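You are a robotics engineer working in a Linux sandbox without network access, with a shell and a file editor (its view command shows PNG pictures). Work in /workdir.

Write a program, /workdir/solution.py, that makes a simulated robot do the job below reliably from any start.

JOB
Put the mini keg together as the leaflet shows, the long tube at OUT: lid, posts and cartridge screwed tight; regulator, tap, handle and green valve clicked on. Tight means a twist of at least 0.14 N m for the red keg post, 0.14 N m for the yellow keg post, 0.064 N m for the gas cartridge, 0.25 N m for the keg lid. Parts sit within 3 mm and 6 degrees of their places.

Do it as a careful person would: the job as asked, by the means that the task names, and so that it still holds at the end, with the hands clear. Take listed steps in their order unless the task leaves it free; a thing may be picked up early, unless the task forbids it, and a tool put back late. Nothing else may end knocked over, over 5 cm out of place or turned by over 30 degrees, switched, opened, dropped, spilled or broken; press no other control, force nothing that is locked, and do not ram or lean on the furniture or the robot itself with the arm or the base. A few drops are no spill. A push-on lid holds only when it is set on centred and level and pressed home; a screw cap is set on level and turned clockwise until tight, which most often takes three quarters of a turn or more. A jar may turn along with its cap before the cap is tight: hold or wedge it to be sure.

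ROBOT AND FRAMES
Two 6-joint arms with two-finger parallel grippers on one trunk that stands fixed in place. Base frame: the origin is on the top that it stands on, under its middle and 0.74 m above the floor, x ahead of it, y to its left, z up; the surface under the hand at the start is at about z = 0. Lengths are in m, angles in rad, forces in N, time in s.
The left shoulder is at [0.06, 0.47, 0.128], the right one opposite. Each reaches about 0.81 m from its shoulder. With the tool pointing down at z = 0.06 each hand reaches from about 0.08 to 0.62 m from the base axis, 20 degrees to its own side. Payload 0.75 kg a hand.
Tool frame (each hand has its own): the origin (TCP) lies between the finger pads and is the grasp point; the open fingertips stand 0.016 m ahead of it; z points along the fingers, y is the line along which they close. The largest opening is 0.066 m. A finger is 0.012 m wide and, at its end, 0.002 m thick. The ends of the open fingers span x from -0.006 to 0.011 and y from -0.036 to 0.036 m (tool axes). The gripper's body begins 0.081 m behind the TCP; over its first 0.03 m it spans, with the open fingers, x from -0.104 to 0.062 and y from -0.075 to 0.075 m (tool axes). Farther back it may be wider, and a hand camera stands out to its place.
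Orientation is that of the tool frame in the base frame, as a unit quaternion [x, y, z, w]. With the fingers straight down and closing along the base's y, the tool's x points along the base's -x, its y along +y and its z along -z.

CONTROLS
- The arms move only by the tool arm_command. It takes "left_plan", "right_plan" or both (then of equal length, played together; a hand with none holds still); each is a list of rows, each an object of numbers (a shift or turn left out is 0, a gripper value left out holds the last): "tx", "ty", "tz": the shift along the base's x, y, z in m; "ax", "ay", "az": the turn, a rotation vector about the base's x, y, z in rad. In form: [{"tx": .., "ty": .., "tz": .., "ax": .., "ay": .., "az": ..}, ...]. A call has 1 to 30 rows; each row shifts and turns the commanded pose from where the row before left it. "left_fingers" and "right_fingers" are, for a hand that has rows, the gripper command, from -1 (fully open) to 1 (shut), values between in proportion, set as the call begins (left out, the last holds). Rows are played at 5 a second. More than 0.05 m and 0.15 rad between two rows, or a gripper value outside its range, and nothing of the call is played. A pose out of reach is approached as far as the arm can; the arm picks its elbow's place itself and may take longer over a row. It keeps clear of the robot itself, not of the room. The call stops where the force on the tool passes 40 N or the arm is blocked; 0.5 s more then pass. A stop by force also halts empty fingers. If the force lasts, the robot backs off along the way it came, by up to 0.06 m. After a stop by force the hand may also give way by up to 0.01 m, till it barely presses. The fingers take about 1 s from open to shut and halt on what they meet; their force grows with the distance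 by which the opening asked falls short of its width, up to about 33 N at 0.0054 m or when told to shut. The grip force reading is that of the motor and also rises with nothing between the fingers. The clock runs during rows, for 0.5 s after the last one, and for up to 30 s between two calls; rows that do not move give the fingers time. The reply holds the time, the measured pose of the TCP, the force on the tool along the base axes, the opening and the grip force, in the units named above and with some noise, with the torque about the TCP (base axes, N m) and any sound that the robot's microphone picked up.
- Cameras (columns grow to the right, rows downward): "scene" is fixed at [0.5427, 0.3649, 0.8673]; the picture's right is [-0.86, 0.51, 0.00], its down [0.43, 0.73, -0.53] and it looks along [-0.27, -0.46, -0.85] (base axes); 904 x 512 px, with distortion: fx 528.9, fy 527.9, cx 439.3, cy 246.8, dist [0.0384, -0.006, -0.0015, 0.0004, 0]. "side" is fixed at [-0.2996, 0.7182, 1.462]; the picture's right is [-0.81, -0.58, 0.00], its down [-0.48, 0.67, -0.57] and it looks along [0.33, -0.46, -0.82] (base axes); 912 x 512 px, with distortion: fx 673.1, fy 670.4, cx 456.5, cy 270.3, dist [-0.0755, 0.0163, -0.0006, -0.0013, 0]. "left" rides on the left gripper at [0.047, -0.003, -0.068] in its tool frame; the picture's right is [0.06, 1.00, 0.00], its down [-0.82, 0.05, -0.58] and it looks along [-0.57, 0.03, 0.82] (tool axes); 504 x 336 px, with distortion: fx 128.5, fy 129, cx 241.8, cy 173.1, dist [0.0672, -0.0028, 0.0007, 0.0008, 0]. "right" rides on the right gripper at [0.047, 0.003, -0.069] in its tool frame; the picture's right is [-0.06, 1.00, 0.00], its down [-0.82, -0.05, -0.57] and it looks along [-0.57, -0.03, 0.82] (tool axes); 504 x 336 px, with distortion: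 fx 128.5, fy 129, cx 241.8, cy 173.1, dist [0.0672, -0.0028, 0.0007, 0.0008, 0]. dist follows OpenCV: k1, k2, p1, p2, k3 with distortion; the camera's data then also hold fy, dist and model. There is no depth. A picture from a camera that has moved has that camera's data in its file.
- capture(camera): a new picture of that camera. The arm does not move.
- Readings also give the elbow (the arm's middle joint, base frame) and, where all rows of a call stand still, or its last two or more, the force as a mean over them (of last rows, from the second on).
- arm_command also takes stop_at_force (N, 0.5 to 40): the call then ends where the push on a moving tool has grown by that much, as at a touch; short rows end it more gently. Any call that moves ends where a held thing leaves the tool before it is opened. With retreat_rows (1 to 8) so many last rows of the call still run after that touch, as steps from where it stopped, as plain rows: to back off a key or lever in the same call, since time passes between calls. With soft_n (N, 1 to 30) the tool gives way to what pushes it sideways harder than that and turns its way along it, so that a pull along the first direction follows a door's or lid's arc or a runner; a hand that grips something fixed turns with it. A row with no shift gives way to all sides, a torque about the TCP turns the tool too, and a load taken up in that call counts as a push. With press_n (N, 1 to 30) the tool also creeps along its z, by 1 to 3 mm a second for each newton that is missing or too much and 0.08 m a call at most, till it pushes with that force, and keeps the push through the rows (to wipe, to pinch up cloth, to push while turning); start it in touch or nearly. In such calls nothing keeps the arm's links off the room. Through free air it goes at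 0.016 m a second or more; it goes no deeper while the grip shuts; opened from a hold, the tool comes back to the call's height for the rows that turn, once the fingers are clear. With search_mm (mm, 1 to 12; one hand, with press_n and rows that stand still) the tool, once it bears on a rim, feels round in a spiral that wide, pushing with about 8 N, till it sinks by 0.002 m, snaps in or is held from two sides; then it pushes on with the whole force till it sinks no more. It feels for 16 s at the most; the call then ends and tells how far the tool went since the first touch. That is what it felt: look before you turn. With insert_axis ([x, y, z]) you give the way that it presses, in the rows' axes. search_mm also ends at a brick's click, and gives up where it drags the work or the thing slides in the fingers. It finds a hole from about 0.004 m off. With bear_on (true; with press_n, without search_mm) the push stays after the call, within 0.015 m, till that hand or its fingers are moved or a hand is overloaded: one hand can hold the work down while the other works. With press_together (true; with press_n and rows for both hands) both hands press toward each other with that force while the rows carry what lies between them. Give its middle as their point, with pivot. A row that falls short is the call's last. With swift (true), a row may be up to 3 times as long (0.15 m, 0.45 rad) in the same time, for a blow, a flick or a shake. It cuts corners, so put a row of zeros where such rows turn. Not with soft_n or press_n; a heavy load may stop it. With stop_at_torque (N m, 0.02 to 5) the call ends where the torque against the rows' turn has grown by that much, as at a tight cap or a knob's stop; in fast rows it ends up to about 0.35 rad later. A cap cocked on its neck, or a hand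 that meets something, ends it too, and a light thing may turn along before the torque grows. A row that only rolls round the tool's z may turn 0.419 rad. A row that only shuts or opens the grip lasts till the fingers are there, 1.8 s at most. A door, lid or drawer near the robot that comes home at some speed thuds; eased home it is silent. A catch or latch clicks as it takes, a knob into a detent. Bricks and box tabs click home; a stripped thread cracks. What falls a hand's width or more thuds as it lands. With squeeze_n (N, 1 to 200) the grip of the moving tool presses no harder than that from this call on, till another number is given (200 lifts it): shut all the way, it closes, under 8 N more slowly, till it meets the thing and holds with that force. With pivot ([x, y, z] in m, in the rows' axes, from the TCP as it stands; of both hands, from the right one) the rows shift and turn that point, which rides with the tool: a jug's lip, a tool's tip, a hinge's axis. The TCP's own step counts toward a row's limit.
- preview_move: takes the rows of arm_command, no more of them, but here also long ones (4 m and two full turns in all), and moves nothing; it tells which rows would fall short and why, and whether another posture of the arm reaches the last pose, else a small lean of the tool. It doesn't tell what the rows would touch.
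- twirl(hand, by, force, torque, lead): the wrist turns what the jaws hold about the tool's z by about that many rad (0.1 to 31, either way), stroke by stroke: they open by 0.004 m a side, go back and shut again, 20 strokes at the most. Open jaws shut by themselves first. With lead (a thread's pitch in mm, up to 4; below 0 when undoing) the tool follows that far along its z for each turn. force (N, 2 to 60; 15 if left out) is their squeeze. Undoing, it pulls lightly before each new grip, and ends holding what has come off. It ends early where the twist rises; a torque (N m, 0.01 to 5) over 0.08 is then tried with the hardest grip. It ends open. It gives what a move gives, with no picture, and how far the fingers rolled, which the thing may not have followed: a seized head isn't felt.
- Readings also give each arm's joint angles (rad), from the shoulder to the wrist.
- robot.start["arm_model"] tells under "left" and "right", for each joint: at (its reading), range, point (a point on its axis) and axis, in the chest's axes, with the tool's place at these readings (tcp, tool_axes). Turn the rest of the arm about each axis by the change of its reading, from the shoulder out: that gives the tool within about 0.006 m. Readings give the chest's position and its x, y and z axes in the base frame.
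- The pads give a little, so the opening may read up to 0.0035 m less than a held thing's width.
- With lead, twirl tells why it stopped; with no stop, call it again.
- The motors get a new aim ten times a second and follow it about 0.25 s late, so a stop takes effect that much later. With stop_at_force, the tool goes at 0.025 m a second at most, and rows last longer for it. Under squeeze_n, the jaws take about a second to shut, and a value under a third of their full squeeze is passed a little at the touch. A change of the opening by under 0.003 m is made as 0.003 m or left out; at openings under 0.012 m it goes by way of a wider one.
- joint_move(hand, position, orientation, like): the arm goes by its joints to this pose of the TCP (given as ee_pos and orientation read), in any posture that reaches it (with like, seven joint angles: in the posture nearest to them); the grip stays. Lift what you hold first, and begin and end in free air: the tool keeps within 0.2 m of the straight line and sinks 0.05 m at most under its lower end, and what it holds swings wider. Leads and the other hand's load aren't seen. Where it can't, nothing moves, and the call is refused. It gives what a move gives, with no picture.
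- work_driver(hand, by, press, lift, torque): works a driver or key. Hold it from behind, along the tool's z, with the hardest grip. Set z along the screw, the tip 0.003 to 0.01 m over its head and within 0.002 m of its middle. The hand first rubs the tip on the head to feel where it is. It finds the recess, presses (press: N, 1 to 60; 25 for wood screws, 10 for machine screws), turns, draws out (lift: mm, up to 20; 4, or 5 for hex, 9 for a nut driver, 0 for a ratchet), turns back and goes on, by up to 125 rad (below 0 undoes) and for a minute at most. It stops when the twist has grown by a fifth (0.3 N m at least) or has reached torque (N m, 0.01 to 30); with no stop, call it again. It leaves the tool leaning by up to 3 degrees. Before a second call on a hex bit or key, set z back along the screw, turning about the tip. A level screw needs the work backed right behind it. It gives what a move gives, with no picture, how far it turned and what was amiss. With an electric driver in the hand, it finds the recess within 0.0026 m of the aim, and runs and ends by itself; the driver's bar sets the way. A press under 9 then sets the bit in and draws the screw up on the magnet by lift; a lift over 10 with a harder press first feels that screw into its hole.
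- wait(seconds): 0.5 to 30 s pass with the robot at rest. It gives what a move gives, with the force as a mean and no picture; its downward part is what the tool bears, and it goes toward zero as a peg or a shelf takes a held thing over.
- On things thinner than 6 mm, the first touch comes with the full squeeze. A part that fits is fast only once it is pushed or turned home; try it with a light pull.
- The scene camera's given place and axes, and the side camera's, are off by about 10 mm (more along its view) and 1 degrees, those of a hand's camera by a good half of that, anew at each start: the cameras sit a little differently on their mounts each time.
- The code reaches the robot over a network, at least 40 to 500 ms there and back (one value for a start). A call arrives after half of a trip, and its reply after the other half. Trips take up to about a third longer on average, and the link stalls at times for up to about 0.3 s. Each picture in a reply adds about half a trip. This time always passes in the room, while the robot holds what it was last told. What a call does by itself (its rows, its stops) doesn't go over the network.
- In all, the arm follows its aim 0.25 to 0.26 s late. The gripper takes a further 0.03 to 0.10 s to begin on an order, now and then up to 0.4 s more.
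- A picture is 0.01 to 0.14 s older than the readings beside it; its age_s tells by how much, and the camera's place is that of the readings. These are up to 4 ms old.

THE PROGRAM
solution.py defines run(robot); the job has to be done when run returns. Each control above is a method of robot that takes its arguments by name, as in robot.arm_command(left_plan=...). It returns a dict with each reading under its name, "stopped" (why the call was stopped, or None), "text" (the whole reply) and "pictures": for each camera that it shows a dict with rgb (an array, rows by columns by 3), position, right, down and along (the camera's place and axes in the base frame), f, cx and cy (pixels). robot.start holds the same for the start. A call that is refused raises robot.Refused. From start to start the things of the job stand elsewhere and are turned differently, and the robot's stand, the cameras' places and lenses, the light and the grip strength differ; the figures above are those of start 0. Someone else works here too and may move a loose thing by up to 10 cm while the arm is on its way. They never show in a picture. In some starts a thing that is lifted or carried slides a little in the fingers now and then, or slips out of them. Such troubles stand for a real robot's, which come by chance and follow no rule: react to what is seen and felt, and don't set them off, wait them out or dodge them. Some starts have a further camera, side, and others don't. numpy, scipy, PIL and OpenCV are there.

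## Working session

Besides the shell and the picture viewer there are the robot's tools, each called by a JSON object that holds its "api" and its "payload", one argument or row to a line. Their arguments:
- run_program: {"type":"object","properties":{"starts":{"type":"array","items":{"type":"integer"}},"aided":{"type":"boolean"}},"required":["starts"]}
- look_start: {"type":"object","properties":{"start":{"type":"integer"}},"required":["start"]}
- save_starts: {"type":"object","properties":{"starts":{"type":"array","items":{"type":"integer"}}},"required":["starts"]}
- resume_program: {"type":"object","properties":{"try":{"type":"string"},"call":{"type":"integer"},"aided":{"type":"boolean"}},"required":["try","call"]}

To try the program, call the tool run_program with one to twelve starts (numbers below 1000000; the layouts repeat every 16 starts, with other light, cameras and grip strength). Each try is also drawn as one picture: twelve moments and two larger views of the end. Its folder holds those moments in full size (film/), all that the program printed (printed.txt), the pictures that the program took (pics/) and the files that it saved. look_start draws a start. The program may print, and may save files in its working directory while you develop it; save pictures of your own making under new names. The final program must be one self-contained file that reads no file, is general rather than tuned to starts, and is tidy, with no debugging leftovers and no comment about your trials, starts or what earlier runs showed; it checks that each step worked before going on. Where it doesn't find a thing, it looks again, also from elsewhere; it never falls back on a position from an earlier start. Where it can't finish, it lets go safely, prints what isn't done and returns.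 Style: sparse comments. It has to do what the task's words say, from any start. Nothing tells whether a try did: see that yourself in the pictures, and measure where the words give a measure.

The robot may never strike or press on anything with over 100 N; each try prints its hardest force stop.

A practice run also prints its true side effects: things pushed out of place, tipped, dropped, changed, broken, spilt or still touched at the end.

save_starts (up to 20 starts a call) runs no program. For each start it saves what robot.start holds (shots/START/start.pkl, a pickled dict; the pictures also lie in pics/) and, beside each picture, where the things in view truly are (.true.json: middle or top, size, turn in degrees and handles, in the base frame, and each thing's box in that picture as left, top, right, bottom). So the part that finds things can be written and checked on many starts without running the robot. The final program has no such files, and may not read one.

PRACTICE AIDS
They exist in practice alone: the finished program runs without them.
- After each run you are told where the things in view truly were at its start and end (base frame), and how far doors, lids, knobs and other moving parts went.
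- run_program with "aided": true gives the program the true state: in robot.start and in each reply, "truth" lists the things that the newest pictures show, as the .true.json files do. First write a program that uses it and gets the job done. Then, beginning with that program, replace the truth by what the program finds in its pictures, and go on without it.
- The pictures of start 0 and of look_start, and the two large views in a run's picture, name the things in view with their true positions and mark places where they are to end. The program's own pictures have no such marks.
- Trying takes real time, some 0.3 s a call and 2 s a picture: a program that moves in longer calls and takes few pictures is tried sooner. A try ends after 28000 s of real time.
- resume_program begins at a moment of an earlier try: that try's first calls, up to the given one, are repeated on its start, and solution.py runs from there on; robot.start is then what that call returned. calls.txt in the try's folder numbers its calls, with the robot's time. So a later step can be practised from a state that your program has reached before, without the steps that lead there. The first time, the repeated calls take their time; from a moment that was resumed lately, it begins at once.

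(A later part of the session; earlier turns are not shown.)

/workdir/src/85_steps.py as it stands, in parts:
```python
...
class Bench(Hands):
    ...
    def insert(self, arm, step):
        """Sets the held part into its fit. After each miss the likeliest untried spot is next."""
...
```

```bash
cd /workdir && cat > solution.py <<'E'
import sys; sys.path.insert(0,'/workdir/dev')
from wrap import whole as run
E
cat dev/lib.py dev/log.sh; python -c "
import sys; sys.path.insert(0,'dev'); import wrap"; cat src/80_handle.py
```

```text
"""loads the concatenated sources as this module's namespace, plus drawing helpers"""
import os
os.environ.setdefault('OPENBLAS_NUM_THREADS','1')
import glob, pickle, json, time, sys
for _f in sorted(glob.glob('/workdir/src/*.py')): exec(compile(open(_f).read(),_f,'exec'))
np.set_printoptions(precision=4, suppress=True, linewidth=170)
def montage(ims,cols,out='/workdir/tmp/a.png'):
    h=max(i.shape[0] for i in ims); w=max(i.shape[1] for i in ims)
    M=np.zeros((h*((len(ims)+cols-1)//cols),w*cols,3),np.uint8)
    for k,i in enumerate(ims): M[k//cols*h:k//cols*h+i.shape[0],k%cols*w:k%cols*w+i.shape[1]]=i
    cv2.imwrite(out,M[...,::-1])
def draw(p,uvs=(),size=400,box=None,text='',gamma=1,pad=8,rgb=None):
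    """box: (x0,y0,x1,y1), 'auto' (round the first point set) or None (whole)"""
    rgb=p.rgb if rgb is None else rgb
    if isinstance(box,str):
        if len(uvs[0]): lo,hi=uvs[0].min(0),uvs[0].max(0); r=(hi-lo).max()/2+pad; c=(lo+hi)/2; box=np.r_[c-r,c+r]
        else: box=None
    if box is None: box=(0,0,rgb.shape[1],rgb.shape[0])
    s=size/(box[2]-box[0]); A=np.array([[s,0,-box[0]*s],[0,s,-box[1]*s]],float)
    im=cv2.warpAffine(rgb,A,(size,int((box[3]-box[1])*s+.5)),flags=cv2.INTER_CUBIC)
    if gamma!=1: im=(255*(im/255.)**gamma).astype(np.uint8)
    for uv,col in zip(uvs,[(0,255,0),(255,0,255),(0,255,255),(0,0,255),(255,255,0)]*9):
        for u in np.reshape(uv,(-1,2)): cv2.circle(im,tuple(np.round(np.clip((u-box[:2])*s,-999,9999)*16).astype(int)),13,col,-1,cv2.LINE_AA,4)
    if text: cv2.putText(im,text,(3,13),0,.45,(0,0,0),3); cv2.putText(im,text,(3,13),0,.45,(255,255,255),1)
    return im
def oldpic(f):
    d=pickle.load(open(f[:-4]+'.pkl','rb')); d['rgb']=cv2.imread(f)[...,::-1].copy(); p=Picture(d); p.state=d['state']; p.truth=d['truth']; return p
class Tape:
    """records every reply for replay"""
    def __init__(s,robot):
        s.robot=robot; s.start=robot.start; s.Refused=robot.Refused; s.n=0; s.f=open('tape.pkl','wb'); pickle.dump(('start',{},robot.start),s.f); s.t0=time.time()
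    def __getattr__(s,name):
        if name.startswith('__'): raise AttributeError(name)
        def call(**k):
            s.n+=1
            try: r=getattr(s.robot,name)(**k)
            except s.Refused as e:
                print('REFUSED',name,e); pickle.dump((name,k,{'refused':str(e)}),s.f); raise
            lean=dict(r); lean['pictures']={c:{**p,'rgb':cv2.imencode('.png',p['rgb'])[1]} for c,p in (r.get('pictures') or {}).items()}
            pickle.dump((name,k,lean),s.f); s.f.flush(); s.last=r
            if r.get('truth'): s.truth=r['truth']
            if r.get('stopped'): print('  [stop]',s.n,name,r['stopped'])
            return r
        return call
def tape(run):
    f=open(f'{run}/tape.pkl','rb'); out=[]
    while True:
        try: out.append(pickle.load(f))
        except Exception: return out
def unpack(r):
    r=dict(r); r['pictures']={c:{**p,'rgb':cv2.imdecode(p['rgb'],1)} for c,p in r['pictures'].items()}; return r
class Replay:
    class Refused(Exception): pass
    def __init__(s,run,n=0): s.T=tape(run); s.start=s.T[0][2]; s.n=n
    def __getattr__(s,name):
        if name.startswith('__'): raise AttributeError(name)
        def call(**k):
            s.n+=1; n,_,r=s.T[s.n]
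            assert n==name,(s.n,n,name)
            if 'refused' in r: raise s.Refused(r['refused'])
            if r.get('truth'): s.truth=r['truth']
            return unpack(r)
        return call
class _P(pickle.Pickler):
    def persistent_id(s,o):
        if isinstance(o,(Tape,Replay)): return 'robot'
        if isinstance(o,Kind):
            for k,v in globals().items():
                if v is o: return k
    def reducer_override(s,o):
        if isinstance(o,Picture):
            d={k:v for k,v in o.__dict__.items() if k not in('cache','rgb','free')}
            return _pic,(cv2.imencode('.png',o.rgb)[1],cv2.imencode('.png',o.free)[1]),d
        return NotImplemented
def _pic(rgb,free):
    p=Picture.__new__(Picture); p.rgb=cv2.imdecode(rgb,1); p.free=cv2.imdecode(free,0); return p
def dump(o,name): _P(open(name,'wb')).dump(o)
def undump(name,robot=None):
    class U(pickle.Unpickler):
        def persistent_load(s,k): return robot if k=='robot' else globals()[k]
    return U(open(name,'rb')).load()
def truths(start):
    out={}
    for f in glob.glob(f'/workdir/shots/{start%16}/pics/*.true.json'):
        for t in json.load(open(f))['things']: out[t['name'],tuple(t['centre'])]=t
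    return list(out.values())
def start_no(): return int(os.getcwd().split('start')[-1].split('_')[0])

NAMES={'lid gasket':GASKET,'keg lid':LID,'relief valve':VALVE,'short dip tube':SHORT_TUBE,'long dip tube':LONG_TUBE,'poppet valve':POPPET,'red keg post':RED_POST,'yellow keg post':YELLOW_POST,'gas regulator':REGULATOR,'tap coupler':TAP,'tap handle':HANDLE,'gas cartridge':CARTRIDGE,'tube block':TUBE_BLOCK,'cartridge block':CARTRIDGE_BLOCK,'valve block':VALVE_BLOCK}

# ---- debugging hooks
SHOWN=[0]; ROBOT=[None]
def note(*words):
    out=[]
    for x in words:
        if isinstance(x,np.ndarray) and x.ndim: out.append('['+' '.join(f'{v:.1f}' for v in x.ravel())+']')
        elif isinstance(x,(float,np.floating,np.ndarray)): out.append(f'{float(x):.2f}')
        else: out.append(str(x))
    open('log.txt','a').write(f'{getattr(ROBOT[0],"n",0):4} '+' '.join(out)+'\n')
def shown(name,picture,*fits):
    os.makedirs('my',exist_ok=True); SHOWN[0]+=1
    uvs=[picture.project(edge_points(picture,k.bodies,T,spacing=4)[0]) for k,T in fits]
    k,T=fits[0]; u=picture.project(carry(T,k.skin if hasattr(k,'skin') else KEG.bodies[0].corners())); lo,hi=u.min(0),u.max(0); r=max((hi-lo).max()/2+14,32); c=(lo+hi)/2; box=np.r_[c-r,c+r]
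    n=getattr(ROBOT[0],"n",0)
    im=np.hstack([draw(picture,(),300,box,f'{n} {name}'),draw(picture,uvs,300,box)])
    cv2.imwrite(f'my/{n:04}_{name}.png',im[...,::-1])
def truth_of(kind,near=None):
    tr=[t for t in getattr(ROBOT[0],'truth',[]) if NAMES.get(t['name']) is kind or (kind is KEG and t['name']=='mini keg')]
    if near is not None: tr.sort(key=lambda t:norm(near-t['centre']))
    return tr[0] if tr else None
def say_truth(kind,near=None):
    t=truth_of(kind,near); k=truth_of(KEG)
    if t and k:
        rel=turn(Z,-k['yaw']*DEG)@(np.array(t['centre'])-[*k['centre'][:2],0])
        note('TRUTH',kind.name,rel*1e3,'yaw',t['yaw'],'tilt',t['tilt'],'keg',np.array(k['centre'])*1e3,k['yaw'],k['tilt'],{a:b for a,b in t.items() if a not in('name','centre','size','yaw','tilt','box','foot_top_z')} or '')
    else: note('TRUTH none',kind.name,t)
Solid.bore=-1.
def guarded(f):
    def run(robot):
        robot=ROBOT[0]=Tape(robot)
        try: f(robot)
        except Exception as e:
            import traceback; note(traceback.format_exc()[-900:]); print('EXC',repr(e)[:150])
    return run
def resumed(robot,path):
    S=undump(path,robot); w=S['w']; w.reading=robot.start; w.robot=robot; robot.n=S['n']; return S
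def said(w): return [l for l in w.reading['text'].split('\n') if not l.startswith(('left','right','clock','chest'))]
def true_pose(p):
    t=truth_of(p.kind,p.middle); return frame(p=np.r_[np.array(t['centre'])[:2]-p.middle[:2],0])@p.pose
def best_plan(w,keg,p,seat,lift=0,rise=0.02,arms=None):
    low=carry(p.pose,p.kind.skin)[:,2].min(); p.pose=shift(z=-low+(.004 if any(len(t.kind.holes) and t.distance(p.pose[:3,3]+UP*.005)<0 for t in w.things) else 0))@p.pose
    yc=np.where(HEADINGS==0,0,0 if p.kind.round else 3.)
    plan=min([Plan(a,pick_costs(a,p),place_costs(a,p.kind,keg.pose@seat@shift(z=lift),rise,[p]),p.kind,yc) for a in arms or w.arms],key=lambda p:p.cost)
    note('====',p.kind.name,plan.arm.side,'cost',plan.cost,'lean',plan.lean/DEG,'depth',plan.depth*1e3,'at',plan.point*1e3,'yaw',plan.yaw/DEG,'low',low*1e3)
    assert np.isfinite(plan.cost); return plan
def fetch(B,p,plan,seat,height):
    arm=plan.arm; park(B.world.other(arm))
    for k in range(4):
        try:
            B.pick(p,plan); return B.hover(plan,seat,height)
        except Stopped as e:
            assert 'left the tool' in str(e)
            note('LOST'); arm.load=None; arm.set_fingers(plan.opening); arm.look(); say_truth(p.kind,p.middle); p.pose=true_pose(p)
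def rel(B,arm,seat):
    D=inverse(B.keg.pose@seat)@arm.pose@arm.grip; return np.r_[D[:3,3]*1e3,rotvec(bend(UP,D[:3,2]))[:2]/DEG]
def get_plan(B,p,seat,lift=0,rise=0.02):
    w=B.world; keg=B.keg; yc=np.where(HEADINGS==0,0,0 if p.kind.round else 3.)
    places={a:place_costs(a,p.kind,keg.pose@seat@shift(z=lift),rise,[p]) for a in w.arms}
    for k in range(2):
        picks={a:pick_costs(a,p) for a in w.arms}
        plan=cheapest(best_transfer(a,p.kind,picks[a],places[a],yc) for a in w.arms)
        note('====',p.kind.name,plan.arm.side,'cost',plan.cost,'lean',plan.lean/DEG,'depth',plan.depth*1e3,'at',plan.point*1e3,'yaw',plan.yaw/DEG)
        if plan.cost<7 or k: break
        cost,first,M=way_round(w,p,picks,places,yc); note('relay',cost,first.cost,first.arm.side,first.lean/DEG,M[:3,3]*1e3)
        if cost+2>plan.cost: break
        arm=first.arm; park(w.other(arm)); B.pick(p,first)
        goal=M@inverse(arm.grip); arm.travel(arm.solve(shift(z=.025)@goal),1); arm.slide(goal,step=.005,rest=2)
        p.pose=arm.pose@arm.grip; arm.set_fingers(first.opening); arm.load=None; arm.slide(arm.pose@shift(z=-BACK_OFF),rest=2)
    assert np.isfinite(plan.cost); return plan
Kind.holes=np.zeros((0,3)); Kind.holds=()
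def upgrade(B):
    B.__class__=Bench
    for a in B.world.arms: a.plan=None
    return B
def off(arm,home): 
    D=inverse(home@arm.grip)@arm.pose@arm.grip; return np.r_[home[:3,:3]@arm.grip[:3,:3]@D[:3,3]*1e3,rotvec(bend(UP,D[:3,2]))[:2]/DEG]
Picture.hands=[]; Picture.loads=[]
#!/bin/bash
cat /workdir/runs/$1*/log.txt | sed 's/keg \[[^]]*\] -[0-9.]* 0 *$//; s/\.0\b//g; s/\.00\b//g' | cut -c1-${2:-600}
# ---------------------------------------------------------------- handling parts

HELD_DOUBT = np.array([1.1 * MM, 0.3 * MM, 1.1 * MM, 0.015, 0.02, 0.05])
SLID_DOUBT = np.array([4 * MM, 0.3 * MM, 4 * MM, 0.015, 0.15, 0.05])


class Hands(Scene):
    """Takes parts up and sets them down."""

    def sight_load(self, pictures):
        """Checks how the part lies in the fingers of the hand that took the last picture.

        A slide has to show clearly to be believed, and is only kept if two cameras saw it."""
        arm, tool, both = pictures[-1].arm, pictures[-1].tool, len(pictures) > 1
        kind, plan = arm.load.kind, arm.plan
        T, about = tool @ plan.grip, carry(plan.grip, plan.point)
        edges = edges_of(kind, blockers_of(self.near(T[:3, 3], [arm.load], 0.03)))
        axes = T[:3, :3] @ plan.axes
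        doubt = np.sqrt(HELD_DOUBT * SLID_DOUBT) if both else HELD_DOUBT
        fit = Fit(pictures, edges, T, plan.point, doubt, (2.5, 2, 1.5), axes, (0.1 * MM, 0.001))
        x, z, tilt = grid(span(9, 1.5) * MM, span(9, 1.5) * MM, span(24, 3) * DEG).T
        moves = tool @ shift(x, 0, z) @ frame(turn(Y, tilt), about) @ frame(p=-about) @ inverse(tool)
        slid = max((Fit(pictures, edges, T, plan.point, SLID_DOUBT, (2, 1.5, 1.5), axes, start=start)
                    for start in likeliest(pictures, edges, T, moves)), key=lambda fit: fit.score)
        note('load', len(pictures), fit.score, difference(plan.grip, inverse(tool) @ fit.pose, about) * 1e3,
             'slid', slid.score, difference(plan.grip, inverse(tool) @ slid.pose, about) * 1e3, arm.opening * 1e3)
        if slid.score > fit.score + (0.08 if both else 0.2):
            fit = slid
        arm.grip = inverse(tool) @ fit.pose
        if both and fit is slid:
            plan.grip = arm.grip
        return fit

    def recheck(self, part, pictures):
        before = part.pose
        score = refit(part, pictures, blockers_of(self.near(part.middle, [part], 0.05)))
        note('fit', score, difference(before, part.pose, part.middle) * 1e3)
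        shown('pick', pictures[-1], (part.kind, part.pose))
        if score < POSSIBLE:
            raise Trouble(f'the {part.kind.name} is not where it was')

    def close_in(self, part, plan):
        """Brings the open fingers round a part, looking at it on the way."""
        arm, pictures = plan.arm, []
        blockers = blockers_of(self.near(part.middle, [part], 0.05))

        def look():
            pictures.append(arm.look())
            self.recheck(part, pictures)
            return part.pose @ plan.tool

        goal = part.pose @ plan.tool
        aside = arm.solve(goal @ frame(p=ring(0.04, 8, -0.05)[2:7]))
        aside = aside[arm.reaches(aside, 0.02)]
        eyes = (arm.tool(aside) @ arm.mount())[:, :3, 3]
        free = [not hidden(eye, part.middle + ring(0.008, 4), blockers).any() for eye in eyes]
        aside = aside[free][arm.room(aside[free]) > 0.012] if any(free) else []
        if len(aside):
            arm.travel(aside[effort(aside, arm.q).argmin()], 2, plan.opening)
            goal = look()
        arm.travel(arm.solve(arm.within_reach(goal @ shift(z=-BACK_OFF))), 2, plan.opening)
        arm.slide(look() @ shift(z=-0.01), rest=2)
        goal = look()
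        arm.settle(goal @ shift(z=-0.01), TIP, 0.7 * MM, 2 * MM, 2)
        arm.slide(goal, rest=2)
        return arm.settle(goal, TIP, 0.7 * MM, 1 * MM, 2)

    def grip(self, part, plan, squeeze):
        arm = plan.arm
        arm.set_fingers(0, squeeze)
        note('shut', arm.opening * 1e3, plan.width * 1e3, arm.read('grasp_force'))
        if not -5.5 * MM < arm.opening - plan.width < 2.5 * MM:
            raise Trouble(f'the fingers missed the {part.kind.name}')
        grip = inverse(arm.pose) @ part.pose
        plan.grip = shift(y=-carry(grip, plan.point)[1]) @ grip
        plan.held, plan.origin = arm.opening, part.pose
        arm.load, arm.grip, arm.plan = part, plan.grip, plan

    def pick(self, part, plan):
        arm = plan.arm
        park(self.world.other(arm))
        rise = grounded(self.world, part)[1]
        note('close', self.close_in(part, plan) * 1e3)
        self.grip(part, plan, part.kind.squeeze)
        arm.slide(arm.within_reach(shift(z=rise + 0.01) @ arm.pose), rest=2)
        picture = arm.look()
        shown('held', picture, (part.kind, self.sight_load([picture]).pose))

    def let_go(self, arm):
        part = arm.load
        part.pose = arm.pose @ arm.grip
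        arm.load = None
        arm.set_fingers(arm.plan.width + RELEASE)
        arm.withdraw(BACK_OFF)

    def put_down(self, arm, pose):
        arm.travel(arm.solve(arm.within_reach(shift(z=0.025) @ pose @ inverse(arm.grip))), 2)
        self.sight_load([arm.look()])
        low = carry(pose, arm.load.kind.skin)[:, 2].min()
        arm.slide(arm.within_reach(shift(z=-low) @ pose @ inverse(arm.grip)), step=0.005, rest=2)
        self.let_go(arm)

    def set_aside(self, arm):
        part, plan = arm.load, arm.plan
        poses = np.array(table_poses(self.world, part, plan.origin))
        costs = access_cost(arm, poses @ inverse(arm.grip), np.full(len(poses), plan.width), PLAY,
                            [UP * 0.025], [part])
        self.put_down(arm, poses[costs.argmin()] if np.isfinite(costs.min()) else plan.origin)

    def free_hand(self, arm, rise=0.02):
        """After a mishap: notes whether the hand has lost its part, and backs it away from things."""
        arm.relax()
        part = arm.load
        if part and arm.opening < 2.5 * MM:
            part.pose, arm.load = arm.pose @ arm.grip, None
            over_keg = norm((part.middle - self.keg.middle)[:2]) < 0.09 and part.middle[2] > DECK * MM / 2
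            part.pose = shift(z=over_keg * DECK * MM + 0.01 - part.middle[2]) @ part.pose
        if arm.load:
            arm.slide(arm.within_reach(shift(z=rise) @ arm.pose), rest=2)
        elif arm.room(arm.q) < 0.02:
            arm.set_fingers(min(arm.opening + PLAY, WIDE))
            arm.withdraw(BACK_OFF)

    def choose(self, part, places, yaw_cost):
        """The best grasp that also serves at the seat; the part is moved first where that helps."""
        arms, kind = self.world.arms, part.kind
        for moves_left in (2, 1, 0):
            picks = {arm: pick_costs(arm, part) for arm in arms}
            plan = cheapest(best_transfer(arm, kind, picks[arm], places[arm], yaw_cost) for arm in arms)
            note('====', kind.name, plan.arm.side, 'cost', plan.cost, 'lean', plan.lean / DEG, 'depth', plan.depth * 1e3,
                 'at', plan.point * 1e3, 'yaw', plan.yaw / DEG)
            if plan.cost < 7 or not moves_left:
                break
            cost, first, pose = way_round(self.world, part, picks, places, yaw_cost)
            if not cost + 2 < plan.cost:
                break
            note('relay', cost, first.cost, first.arm.side, first.lean / DEG, pose[:3, 3] * 1e3)
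            self.pick(part, first)
            self.put_down(first.arm, pose)
        if not np.isfinite(plan.cost):
            raise Trouble(f'no way to take the {kind.name}')
        return plan
```

{"api": "run_program", "payload": {
  "starts": [60,61,62,63],
  "aided": true
}}

```text
start 60: the program ran to its end; ended at 2463 s after 1212 calls; force stops 0; side effects: none; picture: runs/047_start60/film.png
truly, at the start (base frame, m): mini keg middle [0.298, -0.081, 0.063], turned -86.0 degrees; short dip tube middle [0.458, 0.22, 0.018], turned 59.0 degrees; long dip tube middle [0.398, 0.204, 0.057], turned -90.0 degrees; poppet valve middle [0.218, 0.08, 0.013], turned -25.0 degrees; poppet valve middle [0.451, -0.035, 0.013], turned 174.0 degrees; lid gasket middle [0.096, -0.011, 0.003], turned -47.0 degrees; keg lid middle [0.258, -0.364, 0.007], turned 163.0 degrees; relief valve middle [0.439, -0.096, 0.009], turned -148.0 degrees; red keg post middle [0.334, 0.071, 0.013], turned 52.0 degrees; yellow keg post middle [0.302, -0.293, 0.013], turned -144.0 degrees; gas regulator middle [0.295, 0.208, 0.014], turned 91.0 degrees; tap coupler middle [0.363, -0.314, 0.01], turned -120.0 degrees; tap handle middle [0.116, -0.318, 0.011], turned -93.0 degrees; gas cartridge middle [0.288, 0.132, 0.009], turned 22.0 degrees; pear brew jar middle [0.432, 0.582, 0.061], turned -90.0 degrees; white plug middle [0.309, 0.481, 0.006], turned -180.0 degrees
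truly, at the end (base frame, m): mini keg middle [0.297, -0.082, 0.063], turned -86.0 degrees; short dip tube middle [0.293, -0.024, 0.108], turned 133.0 degrees; long dip tube middle [0.3, -0.14, 0.073], turned -41.0 degrees; poppet valve middle [0.293, -0.024, 0.132], turned -37.0 degrees; poppet valve middle [0.31, -0.245, 0.005], turned -42.0 degrees; lid gasket middle [0.297, -0.082, 0.115], turned 47.0 degrees; keg lid middle [0.297, -0.082, 0.125], turned -15.0 degrees; relief valve middle [0.297, -0.082, 0.137], turned -55.0 degrees; red keg post middle [0.293, -0.024, 0.129], turned 68.0 degrees; yellow keg post middle [0.3, -0.14, 0.129], turned -20.0 degrees; gas regulator middle [0.29, -0.024, 0.152], turned -86.0 degrees; tap coupler middle [0.283, -0.139, 0.149], turned -91.0 degrees; tap handle middle [0.3, -0.14, 0.183], turned -129.0 degrees; gas cartridge middle [0.293, -0.024, 0.191], turned 72.0 degrees; white lead middle [0.329, 0.384, 0.003]; white plug middle [0.309, 0.481, 0.006], turned -180.0 degrees
  [stop] 348 arm_command stopped in row 6 (right hand): the torque grew by the amount asked; the commanded pose is now the measured one
  [stop] 403 arm_command stopped in row 3 (right hand): it sank and bears again, or is held from two sides; the commanded pose is now the measured one

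start 61: the program ran to its end; ended at 2055 s after 1248 calls; force stops 0; side effects: none; picture: runs/047_start61/film.png
truly, at the start (base frame, m): mini keg middle [0.318, -0.063, 0.063], turned -95.0 degrees; short dip tube middle [0.283, 0.162, 0.018], turned 46.0 degrees; long dip tube middle [0.401, 0.218, 0.057], turned -76.0 degrees; poppet valve middle [0.233, 0.094, 0.013], turned -20.0 degrees; poppet valve middle [0.446, -0.078, 0.013], turned -179.0 degrees; lid gasket middle [0.248, -0.366, 0.003], turned 140.0 degrees; keg lid middle [0.249, -0.274, 0.007], turned -65.0 degrees; relief valve middle [0.242, -0.377, 0.01], turned 9.0 degrees; red keg post middle [0.303, 0.072, 0.013], turned 150.0 degrees; yellow keg post middle [0.115, -0.102, 0.013], turned 20.0 degrees; gas regulator middle [0.161, 0.046, 0.014], turned 111.0 degrees; tap coupler middle [0.527, -0.349, 0.01], turned -15.0 degrees; tap handle middle [0.131, -0.243, 0.011], turned 114.0 degrees; gas cartridge middle [0.212, 0.235, 0.009], turned -64.0 degrees; pear brew jar middle [0.432, 0.582, 0.061], turned -90.0 degrees; red plug middle [0.381, 0.481, 0.007], turned -180.0 degrees
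truly, at the end (base frame, m): mini keg middle [0.314, -0.067, 0.063], turned -96.0 degrees; short dip tube middle [0.319, -0.009, 0.108], turned 26.0 degrees; long dip tube middle [0.308, -0.124, 0.073], turned 171.0 degrees; poppet valve middle [0.282, -0.032, 0.117], turned -47.0 degrees; poppet valve middle [0.308, -0.124, 0.132], turned 100.0 degrees; lid gasket middle [0.313, -0.067, 0.115], turned -16.0 degrees; keg lid middle [0.314, -0.067, 0.125], turned -57.0 degrees; relief valve middle [0.314, -0.067, 0.136], turned -156.0 degrees; red keg post middle [0.319, -0.009, 0.129], turned 180.0 degrees; yellow keg post middle [0.308, -0.124, 0.129], turned -23.0 degrees; gas regulator middle [0.316, -0.008, 0.152], turned -96.0 degrees; tap coupler middle [0.291, -0.122, 0.149], turned -96.0 degrees; tap handle middle [0.308, -0.124, 0.183], turned 157.0 degrees; gas cartridge middle [0.319, -0.009, 0.191], turned 170.0 degrees; white lead middle [0.329, 0.384, 0.003]; red plug middle [0.381, 0.481, 0.007], turned -180.0 degrees
  [stop] 346 arm_command stopped in row 3 (right hand): it sank and bears again, or is held from two sides; the commanded pose is now the measured one
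  [stop] 923 arm_command stopped in row 5 (right hand): the held thing left the tool; the commanded pose is now the measured one
  [stop] 1193 arm_command stopped in row 3 (right hand): the torque grew by the amount asked; the commanded pose is now the measured one

start 62: the program ran to its end; ended at 2453 s after 1545 calls; force stops 1, the hardest at 40 N; side effects: none; picture: runs/047_start62/film.png
truly, at the start (base frame, m): mini keg middle [0.359, -0.065, 0.063], turned -94.0 degrees; short dip tube middle [0.385, 0.188, 0.018], turned 47.0 degrees; long dip tube middle [0.418, 0.199, 0.057], turned -82.0 degrees; poppet valve middle [0.301, 0.254, 0.013], turned -11.0 degrees; poppet valve middle [0.482, -0.076, 0.013], turned -92.0 degrees; lid gasket middle [0.387, -0.244, 0.003], turned 150.0 degrees; keg lid middle [0.417, -0.41, 0.007], turned -178.0 degrees; relief valve middle [0.221, -0.036, 0.009], turned 94.0 degrees; red keg post middle [0.297, 0.07, 0.013], turned 15.0 degrees; yellow keg post middle [0.197, -0.254, 0.013], turned -88.0 degrees; gas regulator middle [0.166, -0.016, 0.014], turned -99.0 degrees; tap coupler middle [0.227, -0.395, 0.01], turned 11.0 degrees; tap handle middle [0.225, -0.163, 0.011], turned 84.0 degrees; gas cartridge middle [0.308, 0.135, 0.009], turned -114.0 degrees; white plug middle [0.399, 0.481, 0.006], turned -180.0 degrees; red plug middle [0.431, 0.481, 0.007], turned -180.0 degrees
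truly, at the end (base frame, m): mini keg middle [0.357, -0.063, 0.063], turned -95.0 degrees; short dip tube middle [0.362, -0.006, 0.108], turned -50.0 degrees; long dip tube middle [0.353, -0.121, 0.073], turned -5.0 degrees; poppet valve middle [0.377, 0.011, 0.125], turned -95.0 degrees; poppet valve middle [0.353, -0.121, 0.132], turned -127.0 degrees; lid gasket middle [0.358, -0.064, 0.115], turned 23.0 degrees; keg lid middle [0.357, -0.063, 0.125], turned -145.0 degrees; relief valve middle [0.357, -0.063, 0.137], turned -142.0 degrees; red keg post middle [0.362, -0.006, 0.129], turned 94.0 degrees; yellow keg post middle [0.352, -0.121, 0.129], turned -54.0 degrees; gas regulator middle [0.359, -0.005, 0.152], turned -93.0 degrees; tap coupler middle [0.335, -0.118, 0.149], turned -99.0 degrees; tap handle middle [0.352, -0.121, 0.183], turned -45.0 degrees; gas cartridge middle [0.362, -0.006, 0.191], turned 116.0 degrees; white plug middle [0.359, 0.481, 0.006], turned -180.0 degrees; white lead middle [0.379, 0.384, 0.003]
  [stop] 252 arm_command stopped in row 2 (right hand): the force on the tool passed its limit at 40 N (the readings are from after the stop); the commanded pose is now the measured one
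  [stop] 385 arm_command stopped in row 6 (right hand): the torque grew by the amount asked; the commanded pose is now the measured one
  [stop] 453 arm_command stopped in row 3 (left hand): it sank and bears again, or is held from two sides; the commanded pose is now the measured one

start 63: the program ran to its end; ended at 2342 s after 1257 calls; force stops 0; side effects: none; picture: runs/047_start63/film.png
truly, at the start (base frame, m): mini keg middle [0.248, -0.072, 0.063], turned -92.0 degrees; short dip tube middle [0.46, 0.155, 0.018], turned -142.0 degrees; long dip tube middle [0.398, 0.204, 0.057], turned -90.0 degrees; poppet valve middle [0.18, 0.23, 0.013], turned -83.0 degrees; poppet valve middle [0.308, 0.172, 0.013], turned 102.0 degrees; lid gasket middle [0.353, -0.227, 0.003], turned 103.0 degrees; keg lid middle [0.164, -0.278, 0.007], turned -158.0 degrees; relief valve middle [0.454, -0.123, 0.009], turned 18.0 degrees; red keg post middle [0.183, 0.049, 0.013], turned 3.0 degrees; yellow keg post middle [0.27, -0.271, 0.013], turned 22.0 degrees; gas regulator middle [0.304, 0.116, 0.014], turned 133.0 degrees; tap coupler middle [0.387, -0.317, 0.01], turned -138.0 degrees; tap handle middle [0.393, -0.037, 0.011], turned -9.0 degrees; gas cartridge middle [0.142, 0.104, 0.009], turned -169.0 degrees; cartridge block middle [0.218, 0.15, 0.015], turned -90.0 degrees; valve block middle [0.428, -0.2, 0.008], turned -90.0 degrees
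truly, at the end (base frame, m): mini keg middle [0.248, -0.075, 0.063], turned -92.0 degrees; long dip tube middle [0.246, -0.133, 0.073], turned 104.0 degrees; poppet valve middle [0.251, -0.017, 0.132], turned 53.0 degrees; lid gasket middle [0.248, -0.075, 0.115], turned 16.0 degrees; keg lid middle [0.248, -0.075, 0.125], turned 67.0 degrees; relief valve middle [0.248, -0.075, 0.137], turned -32.0 degrees; red keg post middle [0.251, -0.017, 0.129], turned 64.0 degrees; yellow keg post middle [0.246, -0.133, 0.129], turned -32.0 degrees; gas regulator middle [0.247, -0.017, 0.152], turned -91.0 degrees; tap coupler middle [0.228, -0.132, 0.149], turned -94.0 degrees; tap handle middle [0.246, -0.133, 0.183], turned -134.0 degrees; gas cartridge middle [0.251, -0.017, 0.191], turned 53.0 degrees; white lead middle [0.329, 0.384, 0.003]; white plug middle [0.309, 0.481, 0.006], turned 180.0 degrees; white plug middle [0.349, 0.481, 0.006], turned -180.0 degrees; pear brew jar middle [0.432, 0.582, 0.061], turned -90.0 degrees
  [stop] 501 arm_command stopped in row 3 (right hand): it sank and bears again, or is held from two sides; the commanded pose is now the measured one
```

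```bash
cd /workdir; for s in 60 61; do echo "#### $s"; bash dev/log.sh 047_start$s 150 | grep -E "====|TROUBLE|TRUTH|sits|try|IN seen|upright|felt|SEARCH|NOTHING|relay|SAVED|File|Error"; done
```

```text
#### 60
 174 SAVED 0 t 445.80
 174 ==== gasket right cost 2.18 lean 0 depth 13.50 at [6 22.4 4.5] yaw 180
 207 try [0 0] from [-0.3 -0.4 16.7] to [-1.6 0.2 13.4] mouth 14 [-0.5 0.8 3.9] True
 209 IN seen [-1.5 0.3 13.7]
 219 sits gasket 0.73 0.67 175 [0.3 -0.5 0.1 2.4 -6.8 0]
 219 TRUTH gasket [1 -0.1 115] yaw 48 tilt 0 
 219 SAVED 1 t 532
 219 ==== lid right cost 0.31 lean 7.50 depth 11 at [0 -0 9] yaw 270
 250 try [0 0] from [-0.1 -0.1 11.7] to [-0.4 0.6 5.7] mouth 8 [-4.2 -7.2 6.8] False
 268 try [0.2 -0.2] from [0.4 -0.7 12.2] to [-0.6 0.7 5.5] mouth 8 [-2.3 -3.1 6.8] False
 285 try [0.2 -0.5] from [-0 -0 11.5] to [-0.8 0.1 5.2] mouth 8 [-3 -6.4 6.1] True
 287 IN seen [-0.3 0.6 5.9]
 292 sits lid 0.56 0.39 215 [0.2 0.6 0.9 -18.6 19 0.4]
 292 TRUTH lid [0 0 129] yaw -12 tilt 0 
 356 TRUTH lid [0 0 125] yaw -15 tilt 0 
 356 SAVED 2 t 791.50
 356 ==== green valve right cost 16.28 lean -82.50 depth 13.50 at [0 -0 16] yaw 225
 356 relay 4.59 2.98 right -75 [430.5 -475.5 8.7]
 374 ==== green valve right cost 1.61 lean 52.50 depth 13.50 at [0 0 16] yaw 225
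 403 felt 7.39 : [-0.0003, -0.0014, -0.0059] chest position: [0.0001, -0
 403 try [0 0] from [0.1 -0.3 10] to [0.2 0.1 2.1] mouth 6.50 [0.9 1.7 -0.4] True
 405 IN seen [-0.4 0.3 2.6]
 412 sits green valve 0.84 0.78 71 [0.2 -0.1 -0.7 0.2 1.7 0]
 412 TRUTH green valve [1.1 0.9 137] yaw -55 tilt 5 
 412 SAVED 3 t 913.60
 412 ==== short tube left cost 0.28 lean 30 depth 8 at [0 -0 35] yaw 165
 446 try [0 0] from [-0.3 0.3 37.3] to [0.1 -0.1 21.9] mouth 34 [0.2 -0.5 2.2] True
 448 IN seen [0.5 -0.5 21.3]
 453 sits short tube 0.32 0.27 62 [-0.1 -0.2 -0 2.7 -5 0.1]
 453 TRUTH short tube [-57.1 1 108] yaw 132 tilt 0 
 453 SAVED 4 t 986.80
 453 ==== long tube left cost 2.90 lean -52.50 depth 11 at [-0 0 105] yaw 135
 477 try [0 0] from [0 0 106.2] to [-0.2 -4.2 105.1] mouth 104 [-1.8 5.3 6.1] False
 481 upright 4.38
 489 try [0 0] from [2.2 0.3 107.8] to [0.4 1.5 89.6] mouth 104 [-1.6 3.5 1.2] True
 491 IN seen [-0.7 1.6 85.6]
 499 sits long tube 0.37 0.36 64 [0 -0.1 -0 14 0.6 -0.3]
 499 TRUTH long tube [58.1 -0.1 73] yaw -40 tilt 0 
 499 SAVED 5 t 1070.20
 499 ==== poppet right cost 0.28 lean 15 depth 11 at [-0 0 15] yaw 75
 529 try [0 0] from [-0.2 0.1 7.7] to [0.2 1.3 1] mouth 6 [-2.8 -4 7.3] True
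 531 IN seen [0.7 -0.2 1.9]
 536 sits poppet 0.38 0.38 73 [0.4 -0.2 -0.3 -5 2.5 0.2]
 536 TRUTH poppet [-58.1 1.1 132] yaw -37 tilt 0 
 536 SAVED 6 t 1139.70
 536 ==== poppet right cost 0.56 lean 7.50 depth 11 at [-0 0 15] yaw 90
 567 try [0 0] from [-0.1 -0.5 8.4] to [-0.8 0.2 2.5] mouth 6 [-3.7 -4.7 5.1] False
 582 try [0.2 0] from [0.5 0.7 8.5] to [0.4 0.4 3] mouth 6 [-5.2 -5.9 9.9] False
 594 try [0 -0.2] from [-0.1 -0.7 8.2] to [0.3 -0.3 2.7] mouth 6 [-3.7 -4.6 7.3] False
 608 try [-0.2 -0.2] from [0.9 0.4 8.9] to [0.8 -0.3 -2.7] mouth 6 [-0.9 -1.9 -0.7] True
 610 IN seen [-0.2 -0.5 -2.5]
 615 sits poppet 0.11 0.07 63 [0.3 -0.2 0.2 1.5 -3.9 0.1]
 615 TRUTH poppet [-58.1 1.1 132] yaw -37 tilt 0 
 615 TROUBLE the poppet is not in its seat
 627 sits poppet 0.25 0.14 71 [0 -0.1 -0.3 -0.2 -3.8 -0.1]
 627 TRUTH poppet [-58.1 1.1 132] yaw -37 tilt 0 
 627 SAVED 7 t 1285.90
 627 ==== red post left cost 2.60 lean 60 depth 13.50 at [0 0 9] yaw 330
 663 try [0 0] from [-0.1 -0.4 12.6] to [-0.8 -1.1 6] mouth 11.30 [-3.8 6.8 7.5] True
 664 IN seen [-0.8 -1.1 6]
 668 sits red post 0.62 0.45 94 [-0.3 -0.1 0.6 19 -2.6 0.2]
 668 TRUTH red post [-58.1 1.1 134] yaw 61 tilt 0 
 754 TRUTH red post [-58.1 0.1 129] yaw 69 tilt 0 
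 754 SAVED 8 t 1543.10
 754 ==== yellow post right cost 3.74 lean 75 depth 11 at [0 0 25] yaw 240
 793 try [0 0] from [-0.9 0.6 15.7] to [-0.3 0.2 11.2] mouth 11.30 [-1.3 -2.6 5.8] False
 798 upright 3.61
 810 try [0.2 -0.2] from [0.3 0.2 13.2] to [-0.1 0.1 6] mouth 11.30 [-2.3 -5.6 6.4] True
 812 IN seen [0.1 -0.1 6.4]
 817 sits yellow post 0.71 0.63 166 [0.3 0 1 -12.9 -7.6 -0.4]
 817 TRUTH yellow post [58.1 -0.1 134] yaw -20 tilt 0 
 905 TRUTH yellow post [57.1 -1 129] yaw -20 tilt 0 
 905 SAVED 9 t 1842.50
 905 ==== regulator left cost 19.25 lean 75 depth 11 at [0 -0 11] yaw 135
 905 relay 6.80 6.12 left 52.50 [290 230 0]
 923 ==== regulator left cost 0.70 lean 22.50 depth 8 at [-0 -4.8 27] yaw 0
 954 try [0 0] from [0.1 -0 22] to [1.3 -1.8 15.7] mouth 17.50 [-4.3 10.1 8.2] False
 967 try [0 0] from [1.2 -1.7 20.1] to [0.3 -0.8 5.7] mouth 17.50 [-5.2 8.5 1.3] True
 969 IN seen [0.1 -0.7 5.4]
 980 sits regulator 0.46 0.42 381 [-0.2 -0.1 0.5 -10.9 -6.7 -2.2]
 980 TRUTH regulator [-58.4 -3.9 152] yaw -86 tilt 0 
 980 SAVED 10 t 1997.30
 980 ==== tap right cost 2.01 lean 60 depth 8 at [0 -0 11] yaw 0
1013 try [0 0] from [-1.1 0.2 20] to [0.8 -0.1 14.7] mouth 17.50 [-3.5 -5.9 7.4] False
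1016 upright 3.72
1027 try [-0.2 0] from [-1.1 -0.3 20.5] to [0.2 -0.7 7] mouth 17.50 [-4.1 -5.3 3.3] True
1029 IN seen [0.2 -1.4 5.7]
1038 sits tap 0.45 0.42 278 [-0.3 0.3 -0.1 16.7 2.8 24.4]
1038 TRUTH tap [55.9 -17.9 149] yaw -91 tilt 0 
1038 SAVED 11 t 2102.80
1038 ==== cartridge left cost 3.31 lean 82.50 depth 11 at [0 0 36] yaw 330
1069 try [0 0] from [0.6 -0.9 12.4] to [-1.1 -2.6 2.9] mouth 9 [-4.9 5.8 8.3] True
1070 IN seen [-1 -1.9 3.3]
1074 sits cartridge 0.77 0.64 63 [0.2 -0 0.1 -3.7 4.8 0]
1074 TRUTH cartridge [-58.1 0.1 194] yaw 72 tilt 0 
1157 TRUTH cartridge [-58.1 0.1 191] yaw 72 tilt 0 
1157 SAVED 12 t 2363.70
1157 ==== handle right cost 0.89 lean 45 depth 11 at [0 0 40] yaw 135
1194 try [0 0] from [0.7 0.9 13.6] to [1.6 2.3 2.9] mouth 10.50 [-5.4 -7.4 7] True
1196 IN seen [-0.7 -0.7 3.2]
1206 sits handle 0.73 0.58 210 [0 0.2 -0.4 -1 -7.1 0.1]
1206 TRUTH handle [58.1 -1.1 183] yaw -129 tilt 0 
1206 SAVED 13 t 2446.60
#### 61
 174 SAVED 0 t 385.30
 174 ==== gasket right cost 3.43 lean 0 depth 13.50 at [16.4 16.4 4.5] yaw 300
 204 try [0 0] from [-0.1 -0.2 17.5] to [0.5 -0.4 14.7] mouth 14 [-2.6 -3.8 8] True
 206 IN seen [0.4 -0.3 14.9]
 215 sits gasket 0.75 0.72 165 [-0.1 -0.6 0.5 -2.6 15.3 -0.2]
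 215 TRUTH gasket [1 0.1 115] yaw -15 tilt 0 
 215 SAVED 1 t 447.30
 215 ==== lid right cost 0.30 lean 7.50 depth 11 at [-0 0 9] yaw 105
 244 try [0 0] from [0.2 0.2 12] to [0 0.4 5.3] mouth 8 [-2.7 -4.9 7.5] True
 246 IN seen [0.3 0.3 5.8]
 251 sits lid 0.63 0.41 201 [0.1 0.1 0.9 -28.1 -3.8 -0.1]
 251 TRUTH lid [0 0 129] yaw -52 tilt 0 
 315 TRUTH lid [0 0 125] yaw -56 tilt 0 
 315 SAVED 2 t 616.90
 315 ==== green valve right cost 1.67 lean 52.50 depth 13.50 at [0 0 16] yaw 75
 346 felt 7.73 : [-0.0002, -0.0003, -0.0058] chest position: [0.0001, -0
 346 try [0 0] from [-0.3 -0.1 9.1] to [0.4 -0.2 2.2] mouth 6.50 [-0.5 -1 0] True
 348 IN seen [-0.3 0.1 2.3]
 355 sits green valve 0.80 0.70 57 [-0.3 0.1 -1.1 0.2 1 0]
 355 TRUTH green valve [0 0 136] yaw -155 tilt 2 
 355 SAVED 3 t 669.60
 355 ==== short tube left cost 0.23 lean 22.50 depth 8 at [0 0 35] yaw 75
 384 try [0 0] from [0.3 0 35.6] to [0.2 -0.4 19.7] mouth 34 [-3.4 5.6 -2.6] True
 386 IN seen [0.1 0.5 19.4]
 391 sits short tube 0.37 0.34 58 [0 -0.4 0.9 15.1 1.7 0.1]
 391 TRUTH short tube [-58.2 -0.1 108] yaw 27 tilt 0 
 391 SAVED 4 t 718.50
 391 ==== long tube left cost 2.68 lean -45 depth 8 at [0 -0 105] yaw 345
 422 try [0 0] from [1.3 1 105.4] to [1 -0.2 105] mouth 104 [-0.7 4.7 3.9] False
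 436 try [-0.2 0] from [-0.5 0.2 107.5] to [0.3 0.2 91.6] mouth 104 [-0.5 -0.6 1.3] True
 438 IN seen [-1.8 3.5 91.9]
 446 sits long tube 0.40 0.41 62 [0 -0.2 0.2 10.9 -0.5 0.2]
 446 TRUTH long tube [58.1 1.1 73] yaw 171 tilt 0 
 446 SAVED 5 t 789.20
 446 ==== poppet right cost 0.73 lean 22.50 depth 13.50 at [-0 0 15] yaw 120
 479 try [0 0] from [0.4 -0.7 9.7] to [1.5 1.6 5.4] mouth 6 [-4.1 -6.9 6.2] False
 483 upright 8.62
 495 try [0 0] from [0.2 0.3 10.1] to [-0.1 0.1 0.6] mouth 6 [-2.5 -4.9 9.5] True
 497 IN seen [-1.1 -0.8 0.7]
 502 sits poppet 0.10 0.12 69 [0 0.2 0.2 -3.5 2.3 0]
 502 TRUTH poppet [-31.2 -33.8 117] yaw -46 tilt 90 
 502 TROUBLE the poppet is not in its seat
 515 sits poppet 0.17 0.07 90 [-0.3 -0 -0 -1.8 4.8 -0.1]
 515 TRUTH poppet [-31.2 -33.8 117] yaw -46 tilt 90 
 515 SAVED 6 t 880.50
 515 ==== poppet right cost 0.60 lean 15 depth 11 at [-0 -0 15] yaw 15
 552 try [0 0] from [0.3 1.7 8.7] to [1.8 2.1 -1.1] mouth 6 [-1.8 -3.1 6.9] True
 554 IN seen [1.8 1.8 -1.4]
 559 sits poppet 0.46 0.43 64 [-0 0.2 0.5 -5.5 -5.3 -0]
 559 TRUTH poppet [58.2 0.1 132] yaw 101 tilt 0 
 559 SAVED 7 t 937.20
 559 ==== red post left cost 1.62 lean 60 depth 8 at [0 0 25] yaw 90
 603 try [0 0] from [0.2 -0.4 12.6] to [0.6 0.6 6] mouth 11.30 [-5.2 11.2 9.2] True
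 605 IN seen [-0.9 0.5 6.5]
 610 sits red post 0.69 0.58 188 [-0.5 0.1 0.9 2.6 4.1 -0]
 610 TRUTH red post [-58.2 -0.1 134] yaw -179 tilt 0 
 695 TRUTH red post [-58.1 -0.1 129] yaw -179 tilt 0 
 695 SAVED 8 t 1159.90
 695 ==== yellow post right cost 3.69 lean -60 depth 11 at [0 -0 9] yaw 240
 735 try [0 0] from [0.7 0.8 14.3] to [0.3 0.9 13.5] mouth 11.30 [-3.2 -3.3 7.9] False
 752 try [0 -0.2] from [0.1 -0.5 13.7] to [0.2 -0.5 5.9] mouth 11.30 [-4 -7 6.6] True
 754 IN seen [0.4 -1.4 5.6]
 759 sits yellow post 0.68 0.57 190 [-0.2 -0.1 1.4 -0.5 3.9 -0]
 759 TRUTH yellow post [58.1 1.1 134] yaw -20 tilt 0 
 848 TRUTH yellow post [57.3 -0 129] yaw -24 tilt 0 
 848 SAVED 9 t 1401.80
 848 ==== regulator left cost 17.51 lean 60 depth 11 at [0 -4.8 27] yaw 270
 848 relay 2.60 1.90 left 60 [310 190 0]
 870 ==== regulator left cost 0.73 lean 30 depth 11 at [-0 -4.8 27] yaw 0
 899 try [0 0] from [-0.8 0.5 19.8] to [0.5 -0.5 7] mouth 17.50 [-1.3 2 -0.3] True
 900 IN seen [0.8 1 6.9]
 908 sits regulator 0.45 0.56 199 [-0.1 -0.1 0.1 -35.1 8.3 1.7]
 908 TRUTH regulator [-58 -3.1 152] yaw -96 tilt 0 
 908 SAVED 10 t 1511.50
 908 ==== tap right cost 1.77 lean 60 depth 8 at [0 -0 11] yaw 0
 923 TROUBLE stopped in row 5 (right hand): the held thing left the tool; the commanded pose is now the measured one
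 934 look tap [517.7 -383.2 10] NOTHING
 934 SEARCH tap
 977 ==== tap right cost 1.76 lean 60 depth 8 at [0 -0 11] yaw 0
1012 try [0 0] from [0 0.1 20.9] to [0.1 -1.5 6.4] mouth 17.50 [-2.2 -1.7 0.2] True
1014 IN seen [0.3 -1.3 7.7]
1025 sits tap 0.53 0.52 247 [-0.2 0.4 0.3 26.1 -9.9 -2.7]
1025 TRUTH tap [57.1 -17.1 149] yaw -96 tilt 0 
1025 SAVED 11 t 1710.90
1025 ==== cartridge left cost 3.90 lean 67.50 depth 13.50 at [0 0 36] yaw 90
1055 try [0 0] from [0.1 0.2 11.5] to [0.3 -0.7 6.7] mouth 9 [-3.2 6.5 6] False
1074 try [0 0.2] from [-1.1 0.8 11] to [-0.7 -0.4 4] mouth 9 [-3.1 8.5 9.3] True
1076 IN seen [-1.6 -0.5 2.9]
1081 sits cartridge 0.76 0.62 121 [-0 0 1 -5 -1.5 0.1]
1081 TRUTH cartridge [-58.3 -0.1 194] yaw 178 tilt 0 
1199 TRUTH cartridge [-58.2 -1.1 191] yaw 170 tilt 0 
1199 SAVED 12 t 1980.10
1199 ==== handle right cost 2.95 lean 82.50 depth 8 at [0 0 40] yaw 75
1230 try [0 0] from [-0.1 -0.5 13.6] to [0.8 -0 1.3] mouth 10.50 [-1.9 -6.1 7.1] True
1232 IN seen [0.7 -0.2 2.3]
1242 sits handle 0.79 0.72 165 [-0.1 -0.2 -0.2 -7.5 5.6 -0.4]
1242 TRUTH handle [57.3 -0 183] yaw 157 tilt 0 
1242 SAVED 13 t 2037.70
```

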